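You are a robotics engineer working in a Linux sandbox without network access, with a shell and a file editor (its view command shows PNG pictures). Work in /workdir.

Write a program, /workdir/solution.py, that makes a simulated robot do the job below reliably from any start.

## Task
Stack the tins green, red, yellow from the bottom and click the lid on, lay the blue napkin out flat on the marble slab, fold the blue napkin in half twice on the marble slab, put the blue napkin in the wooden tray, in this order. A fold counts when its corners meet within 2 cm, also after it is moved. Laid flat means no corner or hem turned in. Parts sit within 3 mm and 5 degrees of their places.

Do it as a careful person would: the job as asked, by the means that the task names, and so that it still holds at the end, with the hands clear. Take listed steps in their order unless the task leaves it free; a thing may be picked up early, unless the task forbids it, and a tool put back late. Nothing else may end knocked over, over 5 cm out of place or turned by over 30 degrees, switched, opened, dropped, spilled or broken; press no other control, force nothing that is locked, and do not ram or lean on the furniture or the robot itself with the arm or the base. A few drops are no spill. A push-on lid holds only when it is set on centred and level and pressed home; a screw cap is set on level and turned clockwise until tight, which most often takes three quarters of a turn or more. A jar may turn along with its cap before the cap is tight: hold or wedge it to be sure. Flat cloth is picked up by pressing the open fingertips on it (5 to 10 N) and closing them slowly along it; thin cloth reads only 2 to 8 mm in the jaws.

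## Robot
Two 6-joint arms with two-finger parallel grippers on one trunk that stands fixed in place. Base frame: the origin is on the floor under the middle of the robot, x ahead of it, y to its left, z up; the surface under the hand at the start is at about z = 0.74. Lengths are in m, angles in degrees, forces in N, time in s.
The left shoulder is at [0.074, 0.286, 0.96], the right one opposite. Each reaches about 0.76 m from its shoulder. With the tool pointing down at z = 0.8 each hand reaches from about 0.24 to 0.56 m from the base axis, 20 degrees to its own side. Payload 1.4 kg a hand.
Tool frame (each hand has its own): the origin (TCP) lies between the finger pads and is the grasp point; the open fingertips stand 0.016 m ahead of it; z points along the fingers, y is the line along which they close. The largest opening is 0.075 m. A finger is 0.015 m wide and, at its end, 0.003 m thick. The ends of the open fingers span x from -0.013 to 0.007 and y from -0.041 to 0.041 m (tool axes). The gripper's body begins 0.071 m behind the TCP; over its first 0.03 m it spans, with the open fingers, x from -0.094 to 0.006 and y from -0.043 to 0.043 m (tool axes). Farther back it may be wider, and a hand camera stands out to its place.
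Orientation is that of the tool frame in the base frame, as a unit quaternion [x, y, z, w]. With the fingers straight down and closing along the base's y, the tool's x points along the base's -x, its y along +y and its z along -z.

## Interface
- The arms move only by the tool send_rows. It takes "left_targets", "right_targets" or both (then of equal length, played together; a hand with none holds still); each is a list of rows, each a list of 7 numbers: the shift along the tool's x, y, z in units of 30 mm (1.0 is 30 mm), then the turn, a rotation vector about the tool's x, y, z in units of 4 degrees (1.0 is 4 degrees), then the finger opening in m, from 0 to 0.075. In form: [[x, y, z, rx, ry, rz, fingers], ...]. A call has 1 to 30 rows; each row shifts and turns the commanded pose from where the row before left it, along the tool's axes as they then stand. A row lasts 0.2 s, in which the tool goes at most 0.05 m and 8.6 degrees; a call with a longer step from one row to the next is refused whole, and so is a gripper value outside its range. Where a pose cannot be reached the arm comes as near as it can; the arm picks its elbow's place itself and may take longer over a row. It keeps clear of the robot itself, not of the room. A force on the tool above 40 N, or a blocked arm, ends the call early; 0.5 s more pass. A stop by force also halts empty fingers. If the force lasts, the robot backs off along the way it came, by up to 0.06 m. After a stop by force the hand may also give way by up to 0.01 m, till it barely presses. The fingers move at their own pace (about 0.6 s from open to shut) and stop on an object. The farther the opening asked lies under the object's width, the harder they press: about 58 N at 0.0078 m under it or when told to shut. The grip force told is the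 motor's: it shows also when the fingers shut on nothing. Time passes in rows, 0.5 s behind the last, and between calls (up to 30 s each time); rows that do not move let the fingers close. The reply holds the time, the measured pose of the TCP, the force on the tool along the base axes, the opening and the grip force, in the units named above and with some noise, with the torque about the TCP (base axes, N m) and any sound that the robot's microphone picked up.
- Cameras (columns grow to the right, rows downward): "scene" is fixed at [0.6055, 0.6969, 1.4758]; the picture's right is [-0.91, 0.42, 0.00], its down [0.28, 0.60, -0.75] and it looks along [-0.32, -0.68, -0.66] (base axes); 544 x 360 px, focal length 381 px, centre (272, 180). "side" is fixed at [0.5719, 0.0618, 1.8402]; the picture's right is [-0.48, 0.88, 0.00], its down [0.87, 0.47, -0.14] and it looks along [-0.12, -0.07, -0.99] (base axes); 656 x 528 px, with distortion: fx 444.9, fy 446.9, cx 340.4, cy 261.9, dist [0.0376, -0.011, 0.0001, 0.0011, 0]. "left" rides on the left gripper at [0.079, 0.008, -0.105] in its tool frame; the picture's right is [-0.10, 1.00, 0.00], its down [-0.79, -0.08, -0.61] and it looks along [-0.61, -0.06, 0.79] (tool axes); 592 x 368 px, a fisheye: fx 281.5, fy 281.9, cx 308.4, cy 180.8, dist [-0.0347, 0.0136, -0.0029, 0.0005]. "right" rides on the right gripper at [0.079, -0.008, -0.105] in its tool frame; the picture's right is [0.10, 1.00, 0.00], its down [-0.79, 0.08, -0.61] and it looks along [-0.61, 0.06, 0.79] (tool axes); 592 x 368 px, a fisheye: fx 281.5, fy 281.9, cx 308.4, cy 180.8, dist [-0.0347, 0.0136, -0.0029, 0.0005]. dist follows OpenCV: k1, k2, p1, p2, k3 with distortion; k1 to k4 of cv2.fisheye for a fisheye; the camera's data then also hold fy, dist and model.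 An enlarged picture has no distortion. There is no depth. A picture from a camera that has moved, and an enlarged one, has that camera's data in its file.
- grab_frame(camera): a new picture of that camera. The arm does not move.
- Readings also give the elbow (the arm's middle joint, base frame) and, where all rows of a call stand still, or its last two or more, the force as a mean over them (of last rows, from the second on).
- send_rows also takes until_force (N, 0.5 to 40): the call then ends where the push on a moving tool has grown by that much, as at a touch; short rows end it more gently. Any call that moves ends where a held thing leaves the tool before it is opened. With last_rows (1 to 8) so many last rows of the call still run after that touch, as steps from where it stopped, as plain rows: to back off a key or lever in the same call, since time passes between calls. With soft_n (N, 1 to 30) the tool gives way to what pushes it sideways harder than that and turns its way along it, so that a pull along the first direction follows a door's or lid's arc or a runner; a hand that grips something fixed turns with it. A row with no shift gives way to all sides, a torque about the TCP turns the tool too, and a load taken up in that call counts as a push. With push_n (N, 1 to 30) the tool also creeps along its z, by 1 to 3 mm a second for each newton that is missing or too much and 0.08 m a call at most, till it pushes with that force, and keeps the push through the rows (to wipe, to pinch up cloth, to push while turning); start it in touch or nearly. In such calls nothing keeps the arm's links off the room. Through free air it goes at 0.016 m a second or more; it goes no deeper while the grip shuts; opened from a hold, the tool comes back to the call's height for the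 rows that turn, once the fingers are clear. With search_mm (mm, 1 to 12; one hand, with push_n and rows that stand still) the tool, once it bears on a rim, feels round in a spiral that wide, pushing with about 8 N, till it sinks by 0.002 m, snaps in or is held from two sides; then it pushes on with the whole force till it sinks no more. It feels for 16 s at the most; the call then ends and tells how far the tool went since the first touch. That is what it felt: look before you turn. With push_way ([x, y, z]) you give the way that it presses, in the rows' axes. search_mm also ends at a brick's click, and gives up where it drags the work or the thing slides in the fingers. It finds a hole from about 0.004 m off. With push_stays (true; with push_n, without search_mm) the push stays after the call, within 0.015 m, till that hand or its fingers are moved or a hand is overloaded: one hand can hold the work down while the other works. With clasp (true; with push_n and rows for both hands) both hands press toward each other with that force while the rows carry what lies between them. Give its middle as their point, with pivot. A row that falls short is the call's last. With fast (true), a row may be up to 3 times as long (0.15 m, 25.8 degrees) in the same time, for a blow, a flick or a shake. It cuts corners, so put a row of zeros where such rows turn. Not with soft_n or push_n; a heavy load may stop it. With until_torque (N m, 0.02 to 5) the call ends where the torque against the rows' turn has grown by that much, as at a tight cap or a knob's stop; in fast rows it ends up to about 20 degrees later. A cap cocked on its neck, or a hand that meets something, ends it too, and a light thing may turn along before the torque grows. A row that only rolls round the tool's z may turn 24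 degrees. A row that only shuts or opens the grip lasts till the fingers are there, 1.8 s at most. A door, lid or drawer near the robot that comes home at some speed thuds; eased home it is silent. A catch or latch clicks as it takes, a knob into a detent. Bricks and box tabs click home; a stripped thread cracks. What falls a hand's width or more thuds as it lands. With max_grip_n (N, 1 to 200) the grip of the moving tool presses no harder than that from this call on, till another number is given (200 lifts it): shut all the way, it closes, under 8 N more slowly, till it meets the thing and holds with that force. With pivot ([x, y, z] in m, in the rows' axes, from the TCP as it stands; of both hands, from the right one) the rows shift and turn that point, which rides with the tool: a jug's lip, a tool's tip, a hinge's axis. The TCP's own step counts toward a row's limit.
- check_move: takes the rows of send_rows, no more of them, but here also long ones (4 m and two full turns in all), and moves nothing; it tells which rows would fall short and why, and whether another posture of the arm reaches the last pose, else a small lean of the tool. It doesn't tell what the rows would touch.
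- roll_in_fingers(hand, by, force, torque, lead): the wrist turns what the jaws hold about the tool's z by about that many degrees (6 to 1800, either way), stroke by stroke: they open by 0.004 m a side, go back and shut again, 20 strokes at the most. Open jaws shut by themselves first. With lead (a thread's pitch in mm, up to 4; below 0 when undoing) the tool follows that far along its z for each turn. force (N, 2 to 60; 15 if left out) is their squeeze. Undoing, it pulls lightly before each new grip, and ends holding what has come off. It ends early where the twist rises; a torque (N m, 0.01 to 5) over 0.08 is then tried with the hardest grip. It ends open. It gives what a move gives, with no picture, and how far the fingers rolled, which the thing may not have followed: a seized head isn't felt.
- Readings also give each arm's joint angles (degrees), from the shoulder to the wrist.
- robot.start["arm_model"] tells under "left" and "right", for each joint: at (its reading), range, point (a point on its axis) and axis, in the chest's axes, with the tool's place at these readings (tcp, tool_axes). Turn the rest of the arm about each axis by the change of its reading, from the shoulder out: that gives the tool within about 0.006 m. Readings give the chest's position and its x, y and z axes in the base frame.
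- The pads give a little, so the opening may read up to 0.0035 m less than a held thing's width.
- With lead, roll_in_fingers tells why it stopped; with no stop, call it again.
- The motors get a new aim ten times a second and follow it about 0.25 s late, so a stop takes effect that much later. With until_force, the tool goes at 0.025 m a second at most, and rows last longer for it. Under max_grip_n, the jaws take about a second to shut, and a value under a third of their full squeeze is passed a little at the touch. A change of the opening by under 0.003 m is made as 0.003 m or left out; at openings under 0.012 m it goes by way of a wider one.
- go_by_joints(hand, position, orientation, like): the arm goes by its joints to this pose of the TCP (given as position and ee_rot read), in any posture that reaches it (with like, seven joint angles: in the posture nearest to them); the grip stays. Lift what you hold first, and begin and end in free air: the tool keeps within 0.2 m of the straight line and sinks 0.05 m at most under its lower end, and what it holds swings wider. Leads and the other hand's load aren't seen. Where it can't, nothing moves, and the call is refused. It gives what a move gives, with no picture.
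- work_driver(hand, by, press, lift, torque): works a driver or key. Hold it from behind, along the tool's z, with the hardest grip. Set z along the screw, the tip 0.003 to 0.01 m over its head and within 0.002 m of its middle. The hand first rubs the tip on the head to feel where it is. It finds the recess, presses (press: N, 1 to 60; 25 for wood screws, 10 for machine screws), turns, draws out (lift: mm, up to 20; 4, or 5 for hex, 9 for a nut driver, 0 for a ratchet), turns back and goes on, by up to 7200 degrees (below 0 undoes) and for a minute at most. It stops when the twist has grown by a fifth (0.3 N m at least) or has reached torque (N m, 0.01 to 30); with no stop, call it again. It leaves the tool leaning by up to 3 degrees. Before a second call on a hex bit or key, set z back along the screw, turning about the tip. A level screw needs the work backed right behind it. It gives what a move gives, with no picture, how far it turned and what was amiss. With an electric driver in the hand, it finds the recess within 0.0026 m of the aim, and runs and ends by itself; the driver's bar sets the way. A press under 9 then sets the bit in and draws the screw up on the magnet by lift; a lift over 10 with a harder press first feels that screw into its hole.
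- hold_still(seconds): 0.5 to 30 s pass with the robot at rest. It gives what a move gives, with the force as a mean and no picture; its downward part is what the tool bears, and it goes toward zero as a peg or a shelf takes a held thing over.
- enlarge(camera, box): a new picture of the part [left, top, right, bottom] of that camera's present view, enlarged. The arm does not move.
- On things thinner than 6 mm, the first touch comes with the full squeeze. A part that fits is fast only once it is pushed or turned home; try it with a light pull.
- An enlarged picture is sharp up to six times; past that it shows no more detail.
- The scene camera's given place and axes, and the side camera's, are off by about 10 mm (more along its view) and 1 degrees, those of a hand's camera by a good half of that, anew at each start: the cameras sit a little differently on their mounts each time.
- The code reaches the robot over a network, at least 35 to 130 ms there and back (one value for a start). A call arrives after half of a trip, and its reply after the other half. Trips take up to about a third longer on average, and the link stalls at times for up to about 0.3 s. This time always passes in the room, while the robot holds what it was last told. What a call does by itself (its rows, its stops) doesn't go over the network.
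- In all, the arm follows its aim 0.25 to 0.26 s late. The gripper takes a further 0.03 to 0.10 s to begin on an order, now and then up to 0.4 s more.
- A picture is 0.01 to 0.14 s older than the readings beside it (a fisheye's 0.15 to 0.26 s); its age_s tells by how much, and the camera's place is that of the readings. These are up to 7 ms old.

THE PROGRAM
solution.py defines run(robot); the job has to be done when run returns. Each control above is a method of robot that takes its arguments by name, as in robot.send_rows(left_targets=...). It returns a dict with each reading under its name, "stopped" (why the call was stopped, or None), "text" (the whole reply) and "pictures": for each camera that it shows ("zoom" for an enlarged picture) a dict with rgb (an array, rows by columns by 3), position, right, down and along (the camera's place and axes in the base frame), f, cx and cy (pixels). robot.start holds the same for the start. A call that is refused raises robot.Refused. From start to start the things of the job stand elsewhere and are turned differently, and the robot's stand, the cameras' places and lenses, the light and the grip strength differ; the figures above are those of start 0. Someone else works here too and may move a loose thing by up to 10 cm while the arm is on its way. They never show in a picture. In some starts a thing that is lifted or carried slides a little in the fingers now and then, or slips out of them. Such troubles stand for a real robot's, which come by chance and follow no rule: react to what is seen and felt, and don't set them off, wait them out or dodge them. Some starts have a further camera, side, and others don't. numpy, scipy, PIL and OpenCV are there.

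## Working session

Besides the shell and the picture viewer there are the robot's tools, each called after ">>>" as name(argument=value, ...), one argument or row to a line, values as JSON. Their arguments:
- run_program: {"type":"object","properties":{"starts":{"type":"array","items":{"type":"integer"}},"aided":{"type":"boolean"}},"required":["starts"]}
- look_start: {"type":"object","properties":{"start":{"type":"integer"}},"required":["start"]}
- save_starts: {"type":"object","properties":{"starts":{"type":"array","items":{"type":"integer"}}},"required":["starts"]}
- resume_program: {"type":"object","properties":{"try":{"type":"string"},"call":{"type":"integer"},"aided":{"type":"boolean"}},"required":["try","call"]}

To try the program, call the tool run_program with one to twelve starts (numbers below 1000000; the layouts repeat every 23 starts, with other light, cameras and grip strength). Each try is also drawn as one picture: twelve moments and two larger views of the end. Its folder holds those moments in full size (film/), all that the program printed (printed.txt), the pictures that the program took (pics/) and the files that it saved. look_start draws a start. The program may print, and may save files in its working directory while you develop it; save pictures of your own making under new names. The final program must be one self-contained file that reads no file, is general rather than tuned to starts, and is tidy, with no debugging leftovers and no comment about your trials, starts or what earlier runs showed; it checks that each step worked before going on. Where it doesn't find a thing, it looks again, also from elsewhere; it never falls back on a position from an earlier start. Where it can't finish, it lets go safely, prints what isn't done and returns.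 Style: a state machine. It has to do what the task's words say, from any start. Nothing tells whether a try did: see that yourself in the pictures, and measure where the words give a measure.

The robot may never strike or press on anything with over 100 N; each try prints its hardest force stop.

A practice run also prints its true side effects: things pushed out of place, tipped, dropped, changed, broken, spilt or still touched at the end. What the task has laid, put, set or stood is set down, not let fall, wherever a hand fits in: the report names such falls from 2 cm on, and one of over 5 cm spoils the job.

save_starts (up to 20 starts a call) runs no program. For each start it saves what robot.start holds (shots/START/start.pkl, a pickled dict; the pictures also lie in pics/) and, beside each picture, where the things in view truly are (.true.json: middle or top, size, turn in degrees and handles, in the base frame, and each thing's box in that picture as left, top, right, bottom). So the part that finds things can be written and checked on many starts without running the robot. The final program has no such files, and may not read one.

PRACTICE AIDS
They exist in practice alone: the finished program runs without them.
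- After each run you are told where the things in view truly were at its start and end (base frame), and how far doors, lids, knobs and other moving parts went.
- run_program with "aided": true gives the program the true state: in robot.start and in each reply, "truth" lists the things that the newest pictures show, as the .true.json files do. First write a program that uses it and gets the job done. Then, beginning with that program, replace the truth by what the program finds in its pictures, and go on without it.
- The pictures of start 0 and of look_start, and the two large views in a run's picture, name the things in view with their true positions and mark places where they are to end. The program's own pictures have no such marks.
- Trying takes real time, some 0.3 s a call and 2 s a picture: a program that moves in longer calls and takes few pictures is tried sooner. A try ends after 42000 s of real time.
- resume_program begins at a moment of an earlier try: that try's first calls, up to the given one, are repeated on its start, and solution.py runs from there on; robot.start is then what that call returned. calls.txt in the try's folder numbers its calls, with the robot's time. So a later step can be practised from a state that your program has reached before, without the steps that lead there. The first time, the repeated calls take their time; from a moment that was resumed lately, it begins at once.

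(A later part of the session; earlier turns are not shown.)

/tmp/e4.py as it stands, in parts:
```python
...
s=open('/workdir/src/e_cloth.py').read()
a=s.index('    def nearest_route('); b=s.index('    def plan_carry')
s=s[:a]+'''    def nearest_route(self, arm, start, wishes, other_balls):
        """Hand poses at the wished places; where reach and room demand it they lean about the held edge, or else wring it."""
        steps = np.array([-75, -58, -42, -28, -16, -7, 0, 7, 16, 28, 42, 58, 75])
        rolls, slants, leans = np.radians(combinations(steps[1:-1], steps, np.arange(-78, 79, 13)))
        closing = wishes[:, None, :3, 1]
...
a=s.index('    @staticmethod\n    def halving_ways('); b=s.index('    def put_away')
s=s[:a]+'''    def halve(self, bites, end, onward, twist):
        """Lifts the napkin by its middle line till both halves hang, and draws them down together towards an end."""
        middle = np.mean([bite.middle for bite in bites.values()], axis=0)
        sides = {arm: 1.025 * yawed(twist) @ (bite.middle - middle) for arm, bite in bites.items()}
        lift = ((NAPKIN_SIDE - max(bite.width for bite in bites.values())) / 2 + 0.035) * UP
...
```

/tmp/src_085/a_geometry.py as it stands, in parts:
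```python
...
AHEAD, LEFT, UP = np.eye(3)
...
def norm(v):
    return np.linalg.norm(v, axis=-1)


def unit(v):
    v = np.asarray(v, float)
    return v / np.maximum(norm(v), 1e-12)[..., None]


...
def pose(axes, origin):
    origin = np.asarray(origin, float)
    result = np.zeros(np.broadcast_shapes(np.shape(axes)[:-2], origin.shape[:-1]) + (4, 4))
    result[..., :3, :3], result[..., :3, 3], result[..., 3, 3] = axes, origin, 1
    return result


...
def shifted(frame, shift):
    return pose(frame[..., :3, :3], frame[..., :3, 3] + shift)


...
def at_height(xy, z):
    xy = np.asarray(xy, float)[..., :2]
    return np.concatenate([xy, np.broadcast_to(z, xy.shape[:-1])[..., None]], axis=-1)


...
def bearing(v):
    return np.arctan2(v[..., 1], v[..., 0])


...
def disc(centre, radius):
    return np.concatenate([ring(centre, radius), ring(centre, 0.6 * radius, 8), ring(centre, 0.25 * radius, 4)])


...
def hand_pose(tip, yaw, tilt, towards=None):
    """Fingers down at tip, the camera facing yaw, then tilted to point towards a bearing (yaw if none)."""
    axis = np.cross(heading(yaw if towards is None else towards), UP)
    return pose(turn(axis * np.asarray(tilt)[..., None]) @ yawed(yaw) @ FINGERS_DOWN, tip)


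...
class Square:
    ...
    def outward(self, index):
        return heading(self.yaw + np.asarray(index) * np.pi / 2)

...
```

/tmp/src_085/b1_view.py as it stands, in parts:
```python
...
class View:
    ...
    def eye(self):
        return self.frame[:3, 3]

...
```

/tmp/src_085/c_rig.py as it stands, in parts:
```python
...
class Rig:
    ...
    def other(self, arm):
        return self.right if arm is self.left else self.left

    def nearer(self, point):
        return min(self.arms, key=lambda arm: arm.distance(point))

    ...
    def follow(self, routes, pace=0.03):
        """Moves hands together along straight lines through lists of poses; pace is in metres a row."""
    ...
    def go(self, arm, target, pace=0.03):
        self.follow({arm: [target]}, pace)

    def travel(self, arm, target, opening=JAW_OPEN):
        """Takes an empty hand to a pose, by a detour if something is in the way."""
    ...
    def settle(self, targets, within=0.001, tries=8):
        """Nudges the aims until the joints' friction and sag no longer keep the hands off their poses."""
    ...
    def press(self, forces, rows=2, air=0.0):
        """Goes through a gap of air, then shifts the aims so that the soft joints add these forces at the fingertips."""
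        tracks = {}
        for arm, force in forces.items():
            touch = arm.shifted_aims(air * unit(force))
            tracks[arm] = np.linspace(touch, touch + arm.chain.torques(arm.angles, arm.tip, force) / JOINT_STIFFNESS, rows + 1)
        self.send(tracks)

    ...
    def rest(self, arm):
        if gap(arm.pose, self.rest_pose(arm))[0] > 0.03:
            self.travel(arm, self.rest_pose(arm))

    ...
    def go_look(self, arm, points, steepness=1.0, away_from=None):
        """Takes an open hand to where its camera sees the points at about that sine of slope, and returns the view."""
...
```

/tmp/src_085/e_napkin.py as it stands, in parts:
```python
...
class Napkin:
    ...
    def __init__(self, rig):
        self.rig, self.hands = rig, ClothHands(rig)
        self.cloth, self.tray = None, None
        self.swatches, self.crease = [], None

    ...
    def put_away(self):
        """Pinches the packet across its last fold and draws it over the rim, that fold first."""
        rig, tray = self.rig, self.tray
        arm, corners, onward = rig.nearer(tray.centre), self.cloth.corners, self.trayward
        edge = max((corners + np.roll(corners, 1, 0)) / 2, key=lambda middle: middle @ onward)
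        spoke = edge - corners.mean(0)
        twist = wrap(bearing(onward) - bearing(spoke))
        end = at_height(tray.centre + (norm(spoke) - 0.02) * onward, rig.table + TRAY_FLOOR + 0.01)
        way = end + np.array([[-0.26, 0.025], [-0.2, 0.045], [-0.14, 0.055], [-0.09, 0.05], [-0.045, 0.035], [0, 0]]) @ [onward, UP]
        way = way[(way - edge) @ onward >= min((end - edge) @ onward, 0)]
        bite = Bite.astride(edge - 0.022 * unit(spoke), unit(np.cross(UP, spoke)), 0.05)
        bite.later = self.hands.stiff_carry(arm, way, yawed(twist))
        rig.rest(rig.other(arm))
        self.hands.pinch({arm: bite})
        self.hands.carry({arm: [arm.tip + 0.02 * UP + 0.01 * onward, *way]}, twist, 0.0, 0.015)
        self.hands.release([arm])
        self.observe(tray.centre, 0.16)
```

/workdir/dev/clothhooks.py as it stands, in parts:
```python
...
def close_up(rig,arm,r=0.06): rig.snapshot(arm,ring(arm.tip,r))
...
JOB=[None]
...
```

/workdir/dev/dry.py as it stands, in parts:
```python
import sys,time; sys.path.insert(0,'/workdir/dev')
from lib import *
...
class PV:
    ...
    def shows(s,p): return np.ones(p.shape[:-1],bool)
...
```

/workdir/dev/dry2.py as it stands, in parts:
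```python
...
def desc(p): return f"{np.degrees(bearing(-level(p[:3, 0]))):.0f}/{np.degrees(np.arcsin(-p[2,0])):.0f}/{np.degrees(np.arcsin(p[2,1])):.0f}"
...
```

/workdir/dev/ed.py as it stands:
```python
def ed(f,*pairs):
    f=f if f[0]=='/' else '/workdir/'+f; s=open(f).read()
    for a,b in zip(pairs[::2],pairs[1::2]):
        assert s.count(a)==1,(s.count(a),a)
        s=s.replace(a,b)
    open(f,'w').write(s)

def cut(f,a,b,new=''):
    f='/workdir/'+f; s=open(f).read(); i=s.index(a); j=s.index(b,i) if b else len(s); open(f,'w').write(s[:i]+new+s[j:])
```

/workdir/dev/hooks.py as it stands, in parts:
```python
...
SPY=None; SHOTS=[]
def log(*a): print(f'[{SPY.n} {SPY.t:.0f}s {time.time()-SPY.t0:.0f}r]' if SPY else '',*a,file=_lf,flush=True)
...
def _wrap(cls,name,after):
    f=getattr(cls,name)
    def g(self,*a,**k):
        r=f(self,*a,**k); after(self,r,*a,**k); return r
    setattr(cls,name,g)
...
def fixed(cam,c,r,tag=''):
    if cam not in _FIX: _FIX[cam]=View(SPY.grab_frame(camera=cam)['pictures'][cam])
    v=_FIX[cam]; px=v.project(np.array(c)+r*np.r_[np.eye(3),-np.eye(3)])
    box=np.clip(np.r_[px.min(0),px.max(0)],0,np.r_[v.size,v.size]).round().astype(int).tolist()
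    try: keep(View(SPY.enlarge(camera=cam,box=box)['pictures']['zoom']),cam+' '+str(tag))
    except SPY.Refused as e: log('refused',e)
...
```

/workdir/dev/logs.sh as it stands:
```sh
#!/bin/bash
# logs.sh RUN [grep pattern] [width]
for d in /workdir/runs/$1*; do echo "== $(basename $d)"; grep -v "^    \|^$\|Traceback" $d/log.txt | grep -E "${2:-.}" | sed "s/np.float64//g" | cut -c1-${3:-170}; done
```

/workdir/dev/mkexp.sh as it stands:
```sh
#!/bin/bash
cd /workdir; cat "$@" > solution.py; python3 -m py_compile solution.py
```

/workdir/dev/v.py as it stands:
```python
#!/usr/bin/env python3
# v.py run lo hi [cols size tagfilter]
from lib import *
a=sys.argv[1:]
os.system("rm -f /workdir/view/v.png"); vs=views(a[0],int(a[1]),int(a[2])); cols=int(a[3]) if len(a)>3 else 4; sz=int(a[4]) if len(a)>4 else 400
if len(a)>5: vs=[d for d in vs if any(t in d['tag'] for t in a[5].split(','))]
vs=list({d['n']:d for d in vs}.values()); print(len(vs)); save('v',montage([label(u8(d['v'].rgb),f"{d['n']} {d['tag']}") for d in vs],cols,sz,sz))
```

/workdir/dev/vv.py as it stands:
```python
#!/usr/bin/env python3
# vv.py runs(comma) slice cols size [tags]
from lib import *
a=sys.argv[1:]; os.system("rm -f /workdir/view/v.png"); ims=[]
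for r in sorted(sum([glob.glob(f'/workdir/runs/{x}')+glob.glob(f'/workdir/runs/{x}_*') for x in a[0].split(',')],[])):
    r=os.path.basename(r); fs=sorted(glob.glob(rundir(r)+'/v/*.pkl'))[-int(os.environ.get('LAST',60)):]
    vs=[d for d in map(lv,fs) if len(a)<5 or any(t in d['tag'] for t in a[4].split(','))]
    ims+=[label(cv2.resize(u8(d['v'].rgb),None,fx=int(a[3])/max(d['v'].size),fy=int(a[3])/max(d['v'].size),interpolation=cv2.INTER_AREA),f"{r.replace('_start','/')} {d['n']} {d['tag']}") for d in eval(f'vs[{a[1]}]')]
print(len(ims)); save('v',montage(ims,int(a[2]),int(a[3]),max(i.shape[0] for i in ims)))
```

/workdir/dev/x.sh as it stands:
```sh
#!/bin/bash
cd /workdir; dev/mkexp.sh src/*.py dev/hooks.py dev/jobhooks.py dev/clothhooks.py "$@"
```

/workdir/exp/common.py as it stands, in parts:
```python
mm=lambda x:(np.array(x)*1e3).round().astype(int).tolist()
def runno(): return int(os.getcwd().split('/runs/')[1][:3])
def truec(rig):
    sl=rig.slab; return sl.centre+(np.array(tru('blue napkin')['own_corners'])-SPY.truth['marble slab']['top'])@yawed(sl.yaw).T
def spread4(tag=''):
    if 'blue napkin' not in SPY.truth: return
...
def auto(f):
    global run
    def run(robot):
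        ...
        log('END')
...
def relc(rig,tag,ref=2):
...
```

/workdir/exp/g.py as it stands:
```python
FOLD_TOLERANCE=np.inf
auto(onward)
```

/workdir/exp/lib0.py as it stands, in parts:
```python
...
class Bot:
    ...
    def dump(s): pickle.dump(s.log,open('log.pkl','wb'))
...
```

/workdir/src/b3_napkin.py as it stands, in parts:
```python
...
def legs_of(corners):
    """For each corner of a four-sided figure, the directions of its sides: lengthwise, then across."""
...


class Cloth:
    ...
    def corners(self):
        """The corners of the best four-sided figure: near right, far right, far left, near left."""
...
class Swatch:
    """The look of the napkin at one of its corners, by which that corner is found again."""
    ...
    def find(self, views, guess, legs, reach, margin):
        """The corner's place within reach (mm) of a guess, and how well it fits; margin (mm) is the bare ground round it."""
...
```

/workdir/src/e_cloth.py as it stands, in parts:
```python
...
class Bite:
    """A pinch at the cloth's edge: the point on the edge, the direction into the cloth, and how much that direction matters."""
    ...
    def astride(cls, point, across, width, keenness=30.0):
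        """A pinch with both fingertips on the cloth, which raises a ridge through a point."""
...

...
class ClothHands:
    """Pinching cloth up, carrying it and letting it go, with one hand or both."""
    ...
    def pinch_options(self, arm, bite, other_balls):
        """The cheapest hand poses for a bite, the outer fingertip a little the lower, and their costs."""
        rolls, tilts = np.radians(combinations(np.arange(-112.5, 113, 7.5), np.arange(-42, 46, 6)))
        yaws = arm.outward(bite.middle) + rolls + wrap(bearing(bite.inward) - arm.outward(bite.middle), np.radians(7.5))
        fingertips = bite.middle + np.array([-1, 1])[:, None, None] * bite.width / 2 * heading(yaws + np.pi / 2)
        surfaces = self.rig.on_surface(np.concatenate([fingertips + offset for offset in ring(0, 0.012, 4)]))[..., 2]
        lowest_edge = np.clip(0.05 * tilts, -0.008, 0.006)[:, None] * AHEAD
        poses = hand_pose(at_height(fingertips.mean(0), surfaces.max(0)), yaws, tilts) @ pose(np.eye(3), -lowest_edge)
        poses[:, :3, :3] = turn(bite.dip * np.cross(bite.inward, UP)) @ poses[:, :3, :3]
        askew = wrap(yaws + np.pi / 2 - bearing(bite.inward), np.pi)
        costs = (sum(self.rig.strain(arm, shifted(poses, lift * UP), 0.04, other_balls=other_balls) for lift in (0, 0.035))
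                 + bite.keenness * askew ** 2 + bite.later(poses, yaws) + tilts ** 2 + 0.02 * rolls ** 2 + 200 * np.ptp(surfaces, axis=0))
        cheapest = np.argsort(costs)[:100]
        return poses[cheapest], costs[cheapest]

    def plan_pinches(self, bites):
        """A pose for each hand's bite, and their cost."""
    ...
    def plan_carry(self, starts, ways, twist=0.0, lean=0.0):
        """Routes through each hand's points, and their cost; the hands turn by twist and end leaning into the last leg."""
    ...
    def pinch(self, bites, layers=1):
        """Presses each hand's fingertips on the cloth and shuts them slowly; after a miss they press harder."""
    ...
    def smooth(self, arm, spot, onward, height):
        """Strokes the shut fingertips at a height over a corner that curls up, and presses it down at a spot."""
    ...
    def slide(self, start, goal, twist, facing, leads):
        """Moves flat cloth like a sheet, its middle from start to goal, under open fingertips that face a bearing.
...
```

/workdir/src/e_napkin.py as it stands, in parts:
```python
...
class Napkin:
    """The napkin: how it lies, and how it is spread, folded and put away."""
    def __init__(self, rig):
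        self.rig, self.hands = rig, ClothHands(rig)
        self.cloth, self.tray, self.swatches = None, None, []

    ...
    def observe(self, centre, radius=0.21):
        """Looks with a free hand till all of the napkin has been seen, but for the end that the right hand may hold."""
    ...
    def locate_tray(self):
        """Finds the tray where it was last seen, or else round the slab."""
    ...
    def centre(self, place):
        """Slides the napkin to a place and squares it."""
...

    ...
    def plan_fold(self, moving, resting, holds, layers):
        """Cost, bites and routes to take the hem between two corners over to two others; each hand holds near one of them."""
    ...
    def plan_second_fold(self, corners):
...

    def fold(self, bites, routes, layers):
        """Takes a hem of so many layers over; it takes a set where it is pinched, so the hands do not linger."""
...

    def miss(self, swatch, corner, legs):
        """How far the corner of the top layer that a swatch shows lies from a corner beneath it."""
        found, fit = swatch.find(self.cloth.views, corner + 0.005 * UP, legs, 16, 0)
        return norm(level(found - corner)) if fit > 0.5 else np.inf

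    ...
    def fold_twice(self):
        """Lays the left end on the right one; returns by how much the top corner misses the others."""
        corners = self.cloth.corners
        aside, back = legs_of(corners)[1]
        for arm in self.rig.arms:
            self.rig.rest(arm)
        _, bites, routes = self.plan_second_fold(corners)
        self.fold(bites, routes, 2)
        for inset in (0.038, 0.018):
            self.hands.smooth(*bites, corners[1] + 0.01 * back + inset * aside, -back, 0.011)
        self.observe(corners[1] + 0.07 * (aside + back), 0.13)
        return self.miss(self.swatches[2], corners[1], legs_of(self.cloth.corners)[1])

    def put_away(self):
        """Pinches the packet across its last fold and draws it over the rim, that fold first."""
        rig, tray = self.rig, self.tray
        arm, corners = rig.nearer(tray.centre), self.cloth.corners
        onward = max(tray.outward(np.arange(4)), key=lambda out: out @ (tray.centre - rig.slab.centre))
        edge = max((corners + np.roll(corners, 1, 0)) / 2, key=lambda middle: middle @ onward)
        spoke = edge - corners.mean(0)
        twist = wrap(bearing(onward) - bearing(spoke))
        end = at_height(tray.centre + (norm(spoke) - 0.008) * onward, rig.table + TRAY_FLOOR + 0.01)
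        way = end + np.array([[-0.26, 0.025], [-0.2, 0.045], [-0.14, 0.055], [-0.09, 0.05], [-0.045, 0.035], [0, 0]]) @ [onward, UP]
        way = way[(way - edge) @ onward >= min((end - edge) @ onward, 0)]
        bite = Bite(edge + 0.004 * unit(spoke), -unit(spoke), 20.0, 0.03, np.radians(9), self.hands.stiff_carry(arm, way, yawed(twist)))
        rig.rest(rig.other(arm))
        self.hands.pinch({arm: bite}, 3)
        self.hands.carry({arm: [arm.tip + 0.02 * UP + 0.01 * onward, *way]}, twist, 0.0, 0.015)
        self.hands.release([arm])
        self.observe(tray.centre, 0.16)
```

```bash
cd /workdir; dev/logs.sh 09[34] . 220; cd dev; python3 vv.py 093,094 : 6 266
```

```text
== 093_start15
00:40:25
[316 435s 0r] FROM ('088_start15', 316, 316)
[316 435s 0r] CASE {'ins': 0.085, 'lean': 40}
[324 447s 24r]   drawn [('left', 2.8, [2, -16, 3], 'yaw 2 z [ 0.01 -0.02 -1.  ]')]
[324 447s 24r] SPREAD pinched [21, 9] [[539, 446, 15], [529, 458, 1], [560, 149, 1], [551, 146, 1]] top 24
[325 450s 40r]   landed [([-4, -1, 1], [0.1, 0.51, -0.85], [[76, -24, 1]])]
[328 456s 61r] SPREAD released [132, 6, 6, 134, 133, 11] [[554, 127, 4], [472, 231, 7], [559, 129, 1], [550, 123, 1]] top 34
[342 475s 107r] SPREAD slid [130, 8, 6, 129, 129, 13] [[559, -5, -7], [472, 92, -4], [564, 1, -9], [554, -8, -9]] top 22
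[350 486s 133r] SPREAD ('pressed', [-2, -1, -7]) [130, 8, 6, 129, 129, 13] [[559, -5, -7], [472, 92, -8], [564, 1, -9], [554, -8, -9]] top 23
[351 488s 143r] SPREAD ironed [131, 8, 6, 130, 130, 13] [[559, -5, -7], [471, 92, -5], [564, 1, -9], [554, -8, -9]] top 22
[356 499s 151r] END
== 094_start15
00:43:33
[316 435s 0r] FROM ('088_start15', 316, 316)
[316 435s 0r] CASE {'ins': 0.035, 'lean': 0}
[324 448s 31r]   drawn [('left', 3.5, [4, -14, 3], 'yaw 2 z [ 0.1  -0.01 -1.  ]')]
[324 448s 31r] SPREAD pinched [16, 9] [[539, 425, 28], [535, 427, 13], [562, 147, 1], [553, 144, 1]] top 28
[325 451s 49r]   landed [([-4, -2, 2], [0.1, -0.03, -0.99], [[23, 2, 22], [18, 3, 8], [44, -30, -20], [34, -35, -20]])]
[328 457s 77r] SPREAD released [34, 7, 11, 41, 39, 12] [[554, 145, 5], [532, 164, 22], [560, 143, 1], [550, 136, 1]] top 33
[342 475s 149r] SPREAD slid [34, 8, 11, 41, 39, 13] [[553, 72, -7], [534, 87, 17], [560, 70, -9], [550, 62, -9]] top 25
[350 486s 176r] SPREAD ('pressed', [2, -1, -6]) [28, 6, 10, 33, 30, 14] [[553, 69, -7], [534, 80, 10], [559, 69, -9], [549, 60, -7]] top 27
  File "solution.py", line 2218, in run
  File "solution.py", line 2271, in <lambda>
  File "solution.py", line 2269, in g
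  File "solution.py", line 2263, in iron
  File "solution.py", line 2176, in _fo
  File "solution.py", line 903, in follow
<run_path>.Setback: the left arm cannot follow its way
[350 486s 176r] END
5
```

View /workdir/view/v.png

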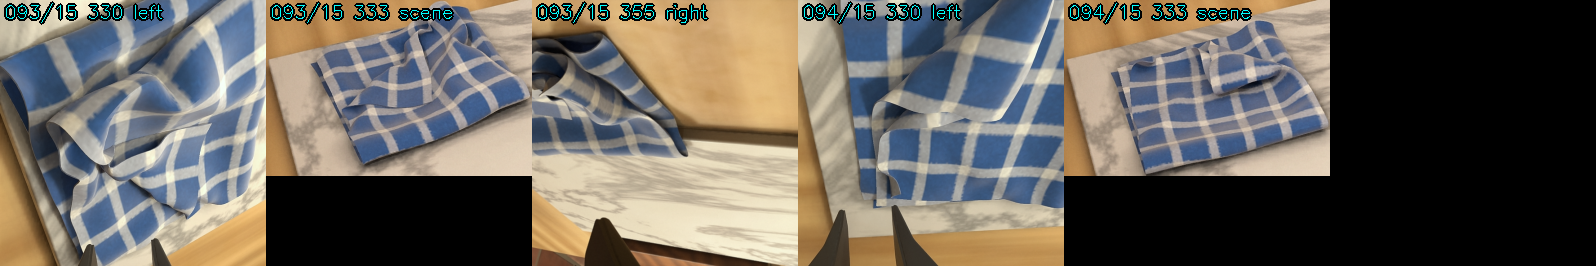

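```bash
cd /workdir; cat > exp/k.py <<'EOF'
def iron(j,r,n):
    sl=r.slab; out=-sl.outward(1); c=truec(r); over=(c[[0,2,3]].mean(0)-sl.centre)@out-0.185; mid=at_height(c.mean(0)+[-0.075,0.075,0],sl.centre[2]); a=r.right
    n.hands.slide(mid,mid+(0.015-over)*out-0.08*AHEAD,0.0,bearing(out),[0.0]); spread4('slid'); r.rest(r.left); log('edge',sl.centre[1]-0.185)
    for dx,u0 in ((0.006,0.009),(0.006,0.006),(0.03,0.006)):
        c=truec(r)
        spot=at_height(c[1]-dx*AHEAD,sl.centre[2]); spot+=(0.185+u0-(spot-sl.centre)@out)*out
        p=n.hands.plan_pinches({a:Bite.astride(spot-0.04*out,out,0.0)})[0][a]; s=lambda u,z:shifted(p,(u+0.04)*out+z*UP)
        r.travel(a,s(-0.03,0.04),0.0); r.go(a,s(-0.03,0.014),0.015); r.settle({a:s(-0.03,0.014)},0.0015,2)
        r.follow({a:[s(0,0.012)]},0.008); r.settle({a:s(0,0.012)},0.001,3); r.go(a,s(0,0),0.006); r.press({a:-6*UP},2,0.007); spread4(('pressed',mm(a.tip-spot),desc(a.pose)))
        r.follow({a:[shifted(a.pose,0.003*UP),s(0,0.035)]},0.015); spread4('ironed')
    r.go_look(r.right,disc(c[1]+[-0.02,0.01,0],0.05),0.3); r.rest(r.right); fixed('scene',c[1]+[-0.06,0.06,0],0.1)
auto(iron)
EOF
dev/x.sh exp/common.py exp/k.py; python3 -c "import solution"
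```

```text
(no output)
```

>>> resume_program(
  try="091_start15",
  call=349,
  aided=true,
)

```text
start 15: the program ran to its end; ended at 543 s after 47 calls; force stops 0; side effects: none; picture: runs/095_start15/film.png
truly, at the start (base frame, m): green tiffin tin middle [0.295, 0.54, 0.763], turned -90.0 degrees; red tiffin tin middle [0.307, 0.056, 0.763], turned -113.0 degrees; yellow tiffin tin middle [0.277, 0.66, 0.763], turned 119.0 degrees; tiffin lid middle [0.272, -0.083, 0.754], turned 131.0 degrees; blue napkin middle [0.556, 0.024, 0.76], its own corners [[0.559, 0.053, 0.741], [0.631, -0.002, 0.742], [0.59, 0.061, 0.778], [0.464, 0.024, 0.741]], 21% lying open; marble slab top [0.41, 0.29, 0.75], turned -90.0 degrees; lunch tray top [0.468, 0.6, 0.745], turned -89.0 degrees; wooden tray middle [0.468, 0.6, 0.751], turned -89.0 degrees
truly, at the end (base frame, m): green tiffin tin middle [0.295, 0.54, 0.763], turned -90.0 degrees; red tiffin tin middle [0.295, 0.541, 0.803], turned -43.0 degrees; yellow tiffin tin middle [0.295, 0.542, 0.843], turned 121.0 degrees; tiffin lid middle [0.295, 0.542, 0.874], turned -148.0 degrees; blue napkin middle [0.401, 0.145, 0.752], its own corners [[0.463, 0.063, 0.741], [0.452, 0.061, 0.754], [0.477, 0.076, 0.741], [0.467, 0.064, 0.741]], 26% lying open; marble slab top [0.41, 0.29, 0.75], turned -90.0 degrees; lunch tray top [0.468, 0.6, 0.745], turned -89.0 degrees; wooden tray middle [0.468, 0.6, 0.751], turned -89.0 degrees
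```

```bash
cd /workdir; dev/logs.sh 095 . 220; cd dev; python3 vv.py 095 : 4 400
```

```text
== 095_start15
00:49:01
[349 479s 0r] FROM ('088_start15', 316, 349)
[357 493s 43r] SPREAD slid [21, 14, 10, 33, 30, 12] [[467, 94, 2], [454, 98, 18], [480, 93, -2], [470, 86, -4]] top 26
[358 497s 45r] edge 0.10692629814973209
[367 510s 79r] SPREAD ('pressed', [2, -3, -5], 'yaw 0 z [ 0.57 -0.01 -0.82]') [15, 13, 9, 29, 17, 16] [[468, 95, -7], [454, 89, -6], [481, 98, -9], [470, 86, -9]] top 20
[368 512s 89r] SPREAD ironed [20, 13, 8, 31, 23, 16] [[468, 89, -6], [455, 84, 8], [480, 94, -7], [470, 82, -9]] top 20
[378 522s 113r] SPREAD ('pressed', [5, 2, 5], 'yaw 0 z [ 0.59  0.01 -0.81]') [20, 16, 7, 34, 25, 16] [[469, 86, -4], [456, 84, 11], [481, 95, -9], [471, 82, -9]] top 19
[379 524s 122r] SPREAD ironed [18, 15, 6, 32, 21, 16] [[467, 78, -7], [454, 74, 5], [480, 86, -9], [470, 73, -9]] top 18
[389 534s 145r] SPREAD ('pressed', [3, -6, -5], 'yaw -0 z [ 0.49 -0.02 -0.87]') [19, 19, 5, 32, 23, 16] [[461, 67, -8], [451, 69, 8], [476, 78, -9], [466, 66, -9]] top 15
[390 536s 154r] SPREAD ironed [17, 19, 4, 32, 20, 16] [[463, 63, -9], [452, 61, 4], [477, 76, -9], [467, 64, -9]] top 15
[396 543s 161r] END
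2
```

View /workdir/view/v.png

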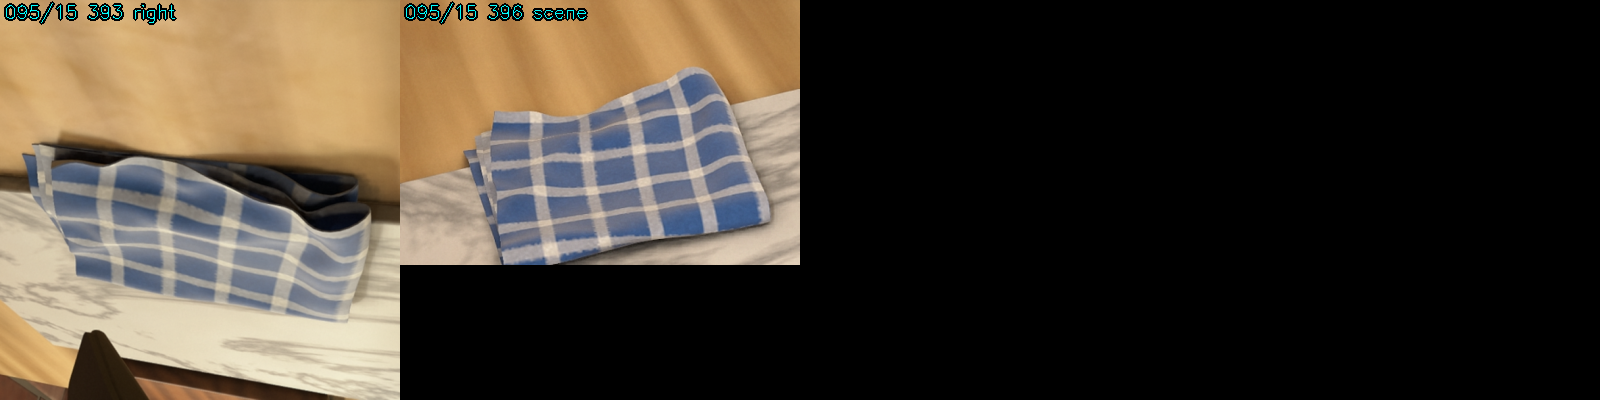

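```bash
cd /workdir; cat > /tmp/e.py <<'EOF'
import sys; sys.path.insert(0,'/workdir/dev')
from ed import *
ed('src/e_napkin.py','Bite(edge + 0.004 * unit(spoke), -unit(spoke), 20.0, 0.03, np.radians(9),','Bite(edge, -unit(spoke), 20.0, 0.026, np.radians(5),','pinch({arm: bite}, 3)','pinch({arm: bite})',
'''        for inset in (0.038, 0.018):
            self.hands.smooth(*bites, corners[1] + 0.01 * back + inset * aside, -back, 0.011)
''','''        self.hands.smooth(*bites, corners[1] + 0.008 * back + 0.02 * aside, -back, 0.012)
''')
ed('src/e_cloth.py','''        poses = hand_pose(at_height(fingertips.mean(0), surfaces.max(0)), yaws, tilts) @ pose(np.eye(3), -lowest_edge)
''','''        middles = at_height(fingertips.mean(0), surfaces.max(0) + bite.width / 2 * np.sin(bite.dip))
        poses = hand_pose(middles, yaws, tilts) @ pose(np.eye(3), -lowest_edge)
''')
EOF
python3 /tmp/e.py; cat > exp/k.py <<'EOF'
def g(j,r,n,depth,dip,adv):
    p=ClothHands.pinch; Bite.advance=property(lambda b:adv*b.width*b.inward)
    def pn(h,b,*a):
        for x in b.values(): x.depth=depth; x.dip=np.radians(dip)
        p(h,b); relc(r,'pinched'); close_up(r,r.left,0.07)
    ClothHands.pinch=pn
    def carry(h,ways,twist,lean,pace):
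        routes,_=h.plan_carry({a:a.pose for a in ways},ways,twist,lean); R=routes[r.left]
        for i in range(0,len(R),3): r.follow({r.left:R[i:i+3]},pace); relc(r,i)
    ClothHands.carry=carry
    n.observe(truec(r).mean(0)+[-0.07,0.07,0],0.13); n.locate_tray(); relc(r,'before'); n.put_away(); relc(r,'after')
CASES={96:(0.026,5,0.65),97:(0.02,25,-0.3),98:(0.014,10,0.3)}
auto(lambda j,r,n:(log('CASE',CASES[runno()]),g(j,r,n,*CASES[runno()])))
EOF
dev/x.sh exp/common.py exp/k.py; python3 -c "import solution"
```

```text
(no output)
```

>>> resume_program(
  try="091_start15",
  call=349,
  aided=true,
)

```text
start 15: the program ran to its end; ended at 517 s after 23 calls; force stops 0; side effects: none; picture: runs/096_start15/film.png
truly, at the start (base frame, m): green tiffin tin middle [0.295, 0.54, 0.763], turned -90.0 degrees; red tiffin tin middle [0.307, 0.056, 0.763], turned -113.0 degrees; yellow tiffin tin middle [0.277, 0.66, 0.763], turned 119.0 degrees; tiffin lid middle [0.272, -0.083, 0.754], turned 131.0 degrees; blue napkin middle [0.556, 0.024, 0.76], its own corners [[0.559, 0.053, 0.741], [0.631, -0.002, 0.742], [0.59, 0.061, 0.778], [0.464, 0.024, 0.741]], 21% lying open; marble slab top [0.41, 0.29, 0.75], turned -90.0 degrees; lunch tray top [0.468, 0.6, 0.745], turned -89.0 degrees; wooden tray middle [0.468, 0.6, 0.751], turned -89.0 degrees
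truly, at the end (base frame, m): green tiffin tin middle [0.295, 0.54, 0.763], turned -90.0 degrees; red tiffin tin middle [0.295, 0.541, 0.803], turned -43.0 degrees; yellow tiffin tin middle [0.295, 0.542, 0.843], turned 121.0 degrees; tiffin lid middle [0.295, 0.542, 0.874], turned -148.0 degrees; blue napkin middle [0.465, 0.603, 0.749], its own corners [[0.538, 0.539, 0.752], [0.525, 0.544, 0.764], [0.548, 0.525, 0.746], [0.539, 0.519, 0.746]], 28% lying open; marble slab top [0.41, 0.29, 0.75], turned -90.0 degrees; lunch tray top [0.468, 0.6, 0.745], turned -89.0 degrees; wooden tray middle [0.468, 0.6, 0.751], turned -89.0 degrees
```

>>> resume_program(
  try="091_start15",
  call=349,
  aided=true,
)

```text
start 15: the program ran to its end; ended at 523 s after 29 calls; force stops 0; side effects: none; picture: runs/097_start15/film.png
truly, at the start (base frame, m): green tiffin tin middle [0.295, 0.54, 0.763], turned -90.0 degrees; red tiffin tin middle [0.307, 0.056, 0.763], turned -113.0 degrees; yellow tiffin tin middle [0.277, 0.66, 0.763], turned 119.0 degrees; tiffin lid middle [0.272, -0.083, 0.754], turned 131.0 degrees; blue napkin middle [0.556, 0.024, 0.76], its own corners [[0.559, 0.053, 0.741], [0.631, -0.002, 0.742], [0.59, 0.061, 0.778], [0.464, 0.024, 0.741]], 21% lying open; marble slab top [0.41, 0.29, 0.75], turned -90.0 degrees; lunch tray top [0.468, 0.6, 0.745], turned -89.0 degrees; wooden tray middle [0.468, 0.6, 0.751], turned -89.0 degrees
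truly, at the end (base frame, m): green tiffin tin middle [0.295, 0.54, 0.763], turned -90.0 degrees; red tiffin tin middle [0.295, 0.541, 0.803], turned -43.0 degrees; yellow tiffin tin middle [0.295, 0.542, 0.843], turned 121.0 degrees; tiffin lid middle [0.295, 0.542, 0.874], turned -148.0 degrees; blue napkin middle [0.456, 0.601, 0.749], its own corners [[0.522, 0.529, 0.752], [0.511, 0.539, 0.765], [0.533, 0.516, 0.746], [0.522, 0.509, 0.746]], 27% lying open; marble slab top [0.41, 0.29, 0.75], turned -90.0 degrees; lunch tray top [0.468, 0.6, 0.745], turned -89.0 degrees; wooden tray middle [0.468, 0.6, 0.751], turned -89.0 degrees
```

>>> resume_program(
  try="091_start15",
  call=349,
  aided=true,
)

```text
start 15: the program ran to its end; ended at 517 s after 24 calls; force stops 0; side effects: none; picture: runs/098_start15/film.png
truly, at the start (base frame, m): green tiffin tin middle [0.295, 0.54, 0.763], turned -90.0 degrees; red tiffin tin middle [0.307, 0.056, 0.763], turned -113.0 degrees; yellow tiffin tin middle [0.277, 0.66, 0.763], turned 119.0 degrees; tiffin lid middle [0.272, -0.083, 0.754], turned 131.0 degrees; blue napkin middle [0.556, 0.024, 0.76], its own corners [[0.559, 0.053, 0.741], [0.631, -0.002, 0.742], [0.59, 0.061, 0.778], [0.464, 0.024, 0.741]], 21% lying open; marble slab top [0.41, 0.29, 0.75], turned -90.0 degrees; lunch tray top [0.468, 0.6, 0.745], turned -89.0 degrees; wooden tray middle [0.468, 0.6, 0.751], turned -89.0 degrees
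truly, at the end (base frame, m): green tiffin tin middle [0.295, 0.54, 0.763], turned -90.0 degrees; red tiffin tin middle [0.295, 0.541, 0.803], turned -43.0 degrees; yellow tiffin tin middle [0.295, 0.542, 0.843], turned 121.0 degrees; tiffin lid middle [0.295, 0.542, 0.874], turned -148.0 degrees; blue napkin middle [0.474, 0.595, 0.749], its own corners [[0.55, 0.529, 0.752], [0.536, 0.537, 0.764], [0.563, 0.526, 0.746], [0.554, 0.517, 0.746]], 27% lying open; marble slab top [0.41, 0.29, 0.75], turned -90.0 degrees; lunch tray top [0.468, 0.6, 0.745], turned -89.0 degrees; wooden tray middle [0.468, 0.6, 0.751], turned -89.0 degrees
```

```bash
cd /workdir; dev/logs.sh 09[678] "CASE|REL|drawn|Err|Setb|release at" 130; cd dev; python3 vv.py 096,097,098 2: 6 266
```

```text
== 096_start15
[349 479s 0r] CASE (0.026, 5, 0.65)
[355 488s 8r] REL before [[-13, 1, 4], [-26, 6, 19], [0, 0, 1], [-10, -7, 1]] max3 32 max2 27 ref [561, 146] top 29
[360 497s 42r]   drawn [('left', 3.8, [5, -16, 4], 'yaw 1 z [ 0.3  -0.06 -0.95]')]
[360 497s 42r] REL pinched [[-12, 4, 5], [-25, 10, 19], [0, 0, 1], [-10, -7, 1]] max3 32 max2 27 ref [560, 141] top 28
[363 501s 80r] REL 0 [[-12, 9, 6], [-26, 14, 19], [0, 0, 1], [-9, -8, 1]] max3 35 max2 30 ref [563, 239] top 35
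[364 504s 97r] REL 3 [[-12, 9, 6], [-26, 14, 19], [0, 0, 1], [-9, -8, 1]] max3 35 max2 30 ref [549, 348] top 62
[365 506s 111r] REL 6 [[-11, 9, 6], [-24, 13, 17], [0, 0, 1], [-9, -8, 1]] max3 32 max2 27 ref [544, 427] top 71
[366 508s 127r] REL 9 [[-11, 13, 3], [-24, 19, 14], [0, 0, -2], [-10, -2, 13]] max3 35 max2 31 ref [548, 501] top 54
[367 509s 136r] REL 12 [[-10, 14, 2], [-23, 19, 14], [0, 0, -4], [-9, -6, -4]] max3 35 max2 30 ref [548, 527] top 21
[367 509s 136r]   release at [3.5]
[372 516s 153r] REL after [[-10, 14, 2], [-23, 19, 14], [0, 0, -4], [-9, -6, -4]] max3 35 max2 30 ref [548, 527] top 15
== 097_start15
[349 479s 0r] CASE (0.02, 25, -0.3)
[355 488s 8r] REL before [[-13, 1, 4], [-26, 6, 19], [0, 0, 1], [-10, -7, 1]] max3 32 max2 27 ref [561, 146] top 29
[360 498s 31r]   drawn [('left', 1.8, [3, 5, 10], 'yaw 16 z [ 0.66 -0.25 -0.71]')]
[360 498s 31r] REL pinched [[-12, 11, 6], [-23, 20, 19], [0, 0, 1], [-10, -7, 1]] max3 35 max2 30 ref [561, 149] top 28
[363 502s 57r] REL 0 [[-12, 11, 6], [-24, 21, 19], [0, 0, 1], [-10, -7, 1]] max3 37 max2 32 ref [548, 230] top 38
[364 504s 72r] REL 3 [[-12, 11, 6], [-24, 21, 19], [0, 0, 1], [-10, -7, 1]] max3 37 max2 32 ref [534, 335] top 62
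[365 506s 88r] REL 6 [[-9, 13, 6], [-17, 23, 17], [0, 0, 1], [-11, -5, 1]] max3 33 max2 29 ref [497, 406] top 86
[366 509s 106r] REL 9 [[-10, 13, 19], [-18, 22, 21], [0, 0, 24], [-12, -5, 29]] max3 29 max2 28 ref [520, 487] top 45
[367 510s 119r] REL 12 [[-11, 13, 2], [-22, 23, 14], [0, 0, -4], [-11, -7, -4]] max3 37 max2 32 ref [533, 518] top 22
[367 510s 119r]   release at [1.8]
[378 523s 138r] REL after [[-11, 13, 2], [-22, 23, 15], [0, 0, -4], [-11, -7, -4]] max3 37 max2 32 ref [533, 518] top 20
== 098_start15
[349 479s 0r] CASE (0.014, 10, 0.3)
[355 488s 8r] REL before [[-13, 1, 4], [-26, 6, 19], [0, 0, 1], [-10, -7, 1]] max3 32 max2 27 ref [561, 146] top 29
[361 498s 43r]   drawn [('left', 1.4, [5, -1, 3], 'yaw 1 z [ 0.2  -0.16 -0.97]')]
[361 498s 43r] REL pinched [[-12, 6, 6], [-24, 16, 19], [0, 0, 1], [-10, -7, 1]] max3 34 max2 29 ref [559, 148] top 36
[364 502s 60r] REL 0 [[-13, 4, 6], [-27, 13, 19], [0, 0, 1], [-9, -8, 1]] max3 35 max2 30 ref [564, 236] top 44
[365 505s 72r] REL 3 [[-13, 4, 6], [-26, 13, 19], [0, 0, 1], [-9, -9, 1]] max3 34 max2 29 ref [558, 346] top 62
[366 507s 86r] REL 6 [[-13, 4, 5], [-27, 12, 18], [0, 0, 1], [-10, -8, 1]] max3 34 max2 30 ref [557, 427] top 73
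[367 509s 99r] REL 9 [[-13, 6, 10], [-26, 14, 15], [0, 0, 4], [-10, -5, 17]] max3 32 max2 30 ref [563, 501] top 49
[368 510s 108r] REL 12 [[-12, 3, 2], [-27, 12, 14], [0, 0, -4], [-8, -9, -4]] max3 35 max2 30 ref [562, 528] top 37
[368 510s 108r]   release at [1.4]
[373 517s 121r] REL after [[-13, 3, 2], [-27, 11, 14], [0, 0, -4], [-9, -9, -4]] max3 34 max2 29 ref [563, 528] top 19
8
```

View /workdir/view/v.png

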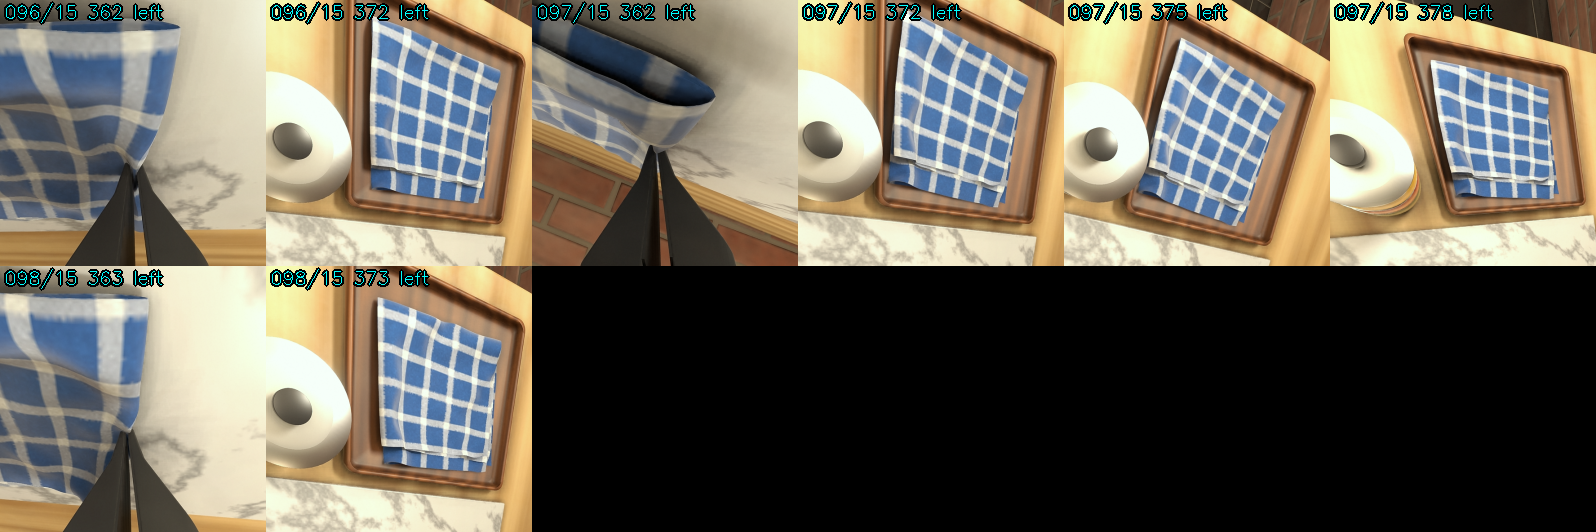

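```bash
cd /workdir; cat > /tmp/e.py <<'EOF'
import sys; sys.path.insert(0,'/workdir/dev')
from ed import *
cut('src/e_napkin.py','    def miss(self','    def put_away','''    def find_corner(self, swatch, index):
        """Looks down on one of the outline's corners; returns where the top layer has the corner that a swatch shows."""
        rig, corners = self.rig, self.cloth.corners
        guess, legs = corners[index] + 0.006 * UP, legs_of(corners)[index]
        arm = rig.nearer(guess)
        rig.rest(rig.other(arm))
        view = rig.go_look(arm, disc(guess + 0.02 * legs.sum(0), 0.08))
        found, fit = swatch.find([view], guess + 0.005 * legs.sum(0), legs, 15, 0)
        return at_height(found if fit > 0.5 else guess, corners[index, 2])

    def top_corners(self):
        """The far right and far left corner of the doubled napkin's upper layer."""
        return np.array([self.find_corner(self.swatches[0], 1), self.find_corner(self.swatches[3], 2)])

    def fold_once(self):
        """Lays the near hem on the far one; returns by how much the corners miss each other."""
        rig, corners = self.rig, self.cloth.corners
        legs = legs_of(corners)
        self.swatches = [Swatch(self.cloth.views, *corner) for corner in zip(corners, legs)]
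        self.fold(*self.plan_fold(corners[[0, 3]], corners[1:3], {rig.left: 1, rig.right: 0}, 1)[1:], 1)
        self.observe(corners[1:3].mean(0) - 0.07 * AHEAD, 0.2)
        self.offsets = corners[1:3] + 0.006 * legs[1:3, 0] - self.top_corners()
        return norm(self.offsets).max()

    def fold_twice(self):
        """Lays the left end on the right one; returns by how much the top corner misses the others."""
        corners = self.cloth.corners.copy()
        corners[1:3] = self.top_corners() + self.offsets / 2
        beneath, (aside, back) = corners[1].copy(), legs_of(corners)[1]
        corners[1] -= 0.008 * aside + 0.003 * back
        for arm in self.rig.arms:
            self.rig.rest(arm)
        _, bites, routes = self.plan_second_fold(corners)
        self.fold(bites, routes, 2)
        self.hands.smooth(*bites, beneath + 0.005 * back + 0.016 * aside, -back, 0.012)
        self.observe(beneath + 0.07 * (aside + back), 0.13)
        return norm(self.find_corner(self.swatches[2], 1) - beneath)

''')
ed('src/e_napkin.py','Bite(edge, -unit(spoke), 20.0, 0.026, np.radians(5), self','Bite(edge, -unit(spoke), 20.0, 0.014 + 0.005 * (self.hands.misses % 3), np.radians(10),\n                    self',
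'self.cloth, self.tray, self.swatches = None, None, []','self.cloth, self.tray = None, None\n        self.swatches, self.offsets = [], None')
EOF
python3 /tmp/e.py; cat >> exp/common.py <<'EOF'
def rec(tag,rig,**k):
    if 'blue napkin' in SPY.truth: pickle.dump(dict(tag=tag,n=SPY.n,true=truec(rig),tips={a.name:a.pose for a in rig.arms},jaws={a.name:a.opening for a in rig.arms},**k),open('rec.pkl','ab'))
_fold=Napkin.fold
def _fold2(n,bites,routes,layers):
    rec('before',n.rig,layers=layers,est=n.cloth.corners,bites={a.name:(b.edge,b.inward) for a,b in bites.items()},routes={a.name:r for a,r in routes.items()},sw=[s.tints for s in n.swatches]); log('  est-true',mm(n.cloth.corners-truec(n.rig)[cdist(n.cloth.corners,truec(n.rig)).argmin(1)]) if layers==1 and 'blue napkin' in SPY.truth else '')
    _fold(n,bites,routes,layers); rec('after',n.rig)
Napkin.fold=_fold2
_wrap(ClothHands,'pinch',lambda h,*a:rec('pinched',h.rig))
_wrap(Swatch,'find',lambda s,r,views,guess,legs,*a:rec('find',JOB[0].rig,guess=guess,legs=legs,tints=s.tints,found=r,est=JOB[0].napkin.cloth.corners))
_wrap(Napkin,'put_away',lambda n,r:n.find_corner(n.swatches[2],1))
EOF
echo "FOLD_TOLERANCE=np.inf; LIMIT=2000" > exp/full.py; dev/x.sh exp/common.py exp/g.py; python3 -c "import solution"
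```

```text
(no output)
```

>>> resume_program(
  try="054_start15",
  call=286,
  aided=true,
)

```text
start 15: the program ran to its end; ended at 521 s after 90 calls; force stops 0; side effects: none; picture: runs/099_start15/film.png
truly, at the start (base frame, m): green tiffin tin middle [0.295, 0.54, 0.763], turned -90.0 degrees; red tiffin tin middle [0.307, 0.056, 0.763], turned -113.0 degrees; yellow tiffin tin middle [0.277, 0.66, 0.763], turned 119.0 degrees; tiffin lid middle [0.272, -0.083, 0.754], turned 131.0 degrees; blue napkin middle [0.556, 0.024, 0.76], its own corners [[0.559, 0.053, 0.741], [0.631, -0.002, 0.742], [0.59, 0.061, 0.778], [0.464, 0.024, 0.741]], 21% lying open; marble slab top [0.41, 0.29, 0.75], turned -90.0 degrees; lunch tray top [0.468, 0.6, 0.745], turned -89.0 degrees; wooden tray middle [0.468, 0.6, 0.751], turned -89.0 degrees
truly, at the end (base frame, m): green tiffin tin middle [0.295, 0.54, 0.763], turned -90.0 degrees; red tiffin tin middle [0.295, 0.541, 0.803], turned -43.0 degrees; yellow tiffin tin middle [0.295, 0.542, 0.843], turned 121.0 degrees; tiffin lid middle [0.295, 0.542, 0.874], turned -148.0 degrees; blue napkin middle [0.487, 0.217, 0.755], its own corners [[0.567, 0.146, 0.751], [0.556, 0.151, 0.766], [0.564, 0.151, 0.751], [0.561, 0.146, 0.751]], 26% lying open; marble slab top [0.41, 0.29, 0.75], turned -90.0 degrees; lunch tray top [0.468, 0.6, 0.745], turned -89.0 degrees; wooden tray middle [0.468, 0.6, 0.751], turned -89.0 degrees
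```

```bash
cd /workdir; dev/logs.sh 099 "est-true|release at|drawn|landed|SPREAD|swatch|SETB|Err" 220; cd dev; python3 v.py 099_start15 297 9999 6 266
```

```text
== 099_start15
[295 396s 15r]   est-true [[-1, -3, -1], [0, 1, -1], [1, 0, -1], [2, -2, -1]]
[304 414s 45r]   drawn [('left', 2.4, [9, 4, 4], 'yaw 92 z [-0.04  0.41 -0.91]'), ('right', 2.1, [15, 3, 2], 'yaw 96 z [-0.05  0.57 -0.82]')]
[305 418s 66r]   landed [([3, 1, 6], [0.03, 0.41, -0.91], [[-2, 19, -5], [21, 29, -18]]), ([-7, 3, 1], [0.32, 0.63, -0.71], [[41, -26, -13], [-10, -15, 8]])]
[308 425s 103r] SPREAD released [16, 5] [[550, 444, 11], [545, 455, 1], [563, 144, 1], [558, 143, 1]] top 15
[319 442s 119r]   swatch top shift [1, -4] fit 0.79 true-found [[5, 5, -5], [0, 4, -5]]
[322 446s 122r]   swatch top shift [-2, 2] fit 0.97 true-found [[-2, 0, 5], [-7, 11, -5]]
[324 446s 126r] SPREAD fold_once [16, 5] [[550, 444, 11], [545, 455, 1], [563, 144, 1], [558, 143, 1]] top 15
[327 451s 129r]   swatch top shift [0, -4] fit 0.78 true-found [[6, 5, -5], [1, 4, -5]]
[330 454s 132r]   swatch top shift [-2, 2] fit 0.97 true-found [[-2, 0, 5], [-7, 11, -5]]
[331 458s 135r]   est-true 
[337 468s 158r]   drawn [('left', 2.8, [1, -15, 2], 'yaw 3 z [ 0.   -0.02 -1.  ]')]
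[338 470s 175r]   landed [([2, 2, 5], [0.01, -0.03, -1.0], [[55, 18, 16], [38, 27, -3], [55, -22, -23], [50, -24, -23]])]
[341 476s 200r] SPREAD released [27, 11, 10, 31, 31, 7] [[564, 141, 9], [552, 153, 30], [563, 149, 1], [558, 144, 1]] top 33
[352 487s 240r] SPREAD smoothed [19, 8, 8, 16, 15, 7] [[567, 143, 1], [555, 146, 15], [562, 149, 1], [559, 143, 1]] top 32
[361 500s 251r]   swatch top shift [0, 0] fit 0.87 true-found [[5, -4, -5], [-7, -1, 9], [0, 2, -5], [-3, -4, -5]]
[365 505s 256r] SPREAD fold_twice [19, 8, 8, 16, 15, 7] [[567, 143, 1], [555, 146, 15], [562, 149, 1], [559, 143, 1]] top 32
[372 516s 282r]   drawn [('left', 1.0, [6, -6, 4], 'yaw 12 z [ 0.31 -0.09 -0.95]')]
[373 518s 293r] SETBACK put_away Setback('the arm was stopped: stopped in row 5 (left hand): the held thing left the tool; the commanded pose is now the measured one') ['put_away', 'put_away', 'carry', '_fo', 'follow', '
[373 518s 293r]   release at [1.0]
[376 521s 296r] SPREAD put_away [19, 6, 6, 17, 17, 6] [[567, 146, 1], [556, 151, 16], [564, 151, 1], [561, 146, 1]] top 32
15
```

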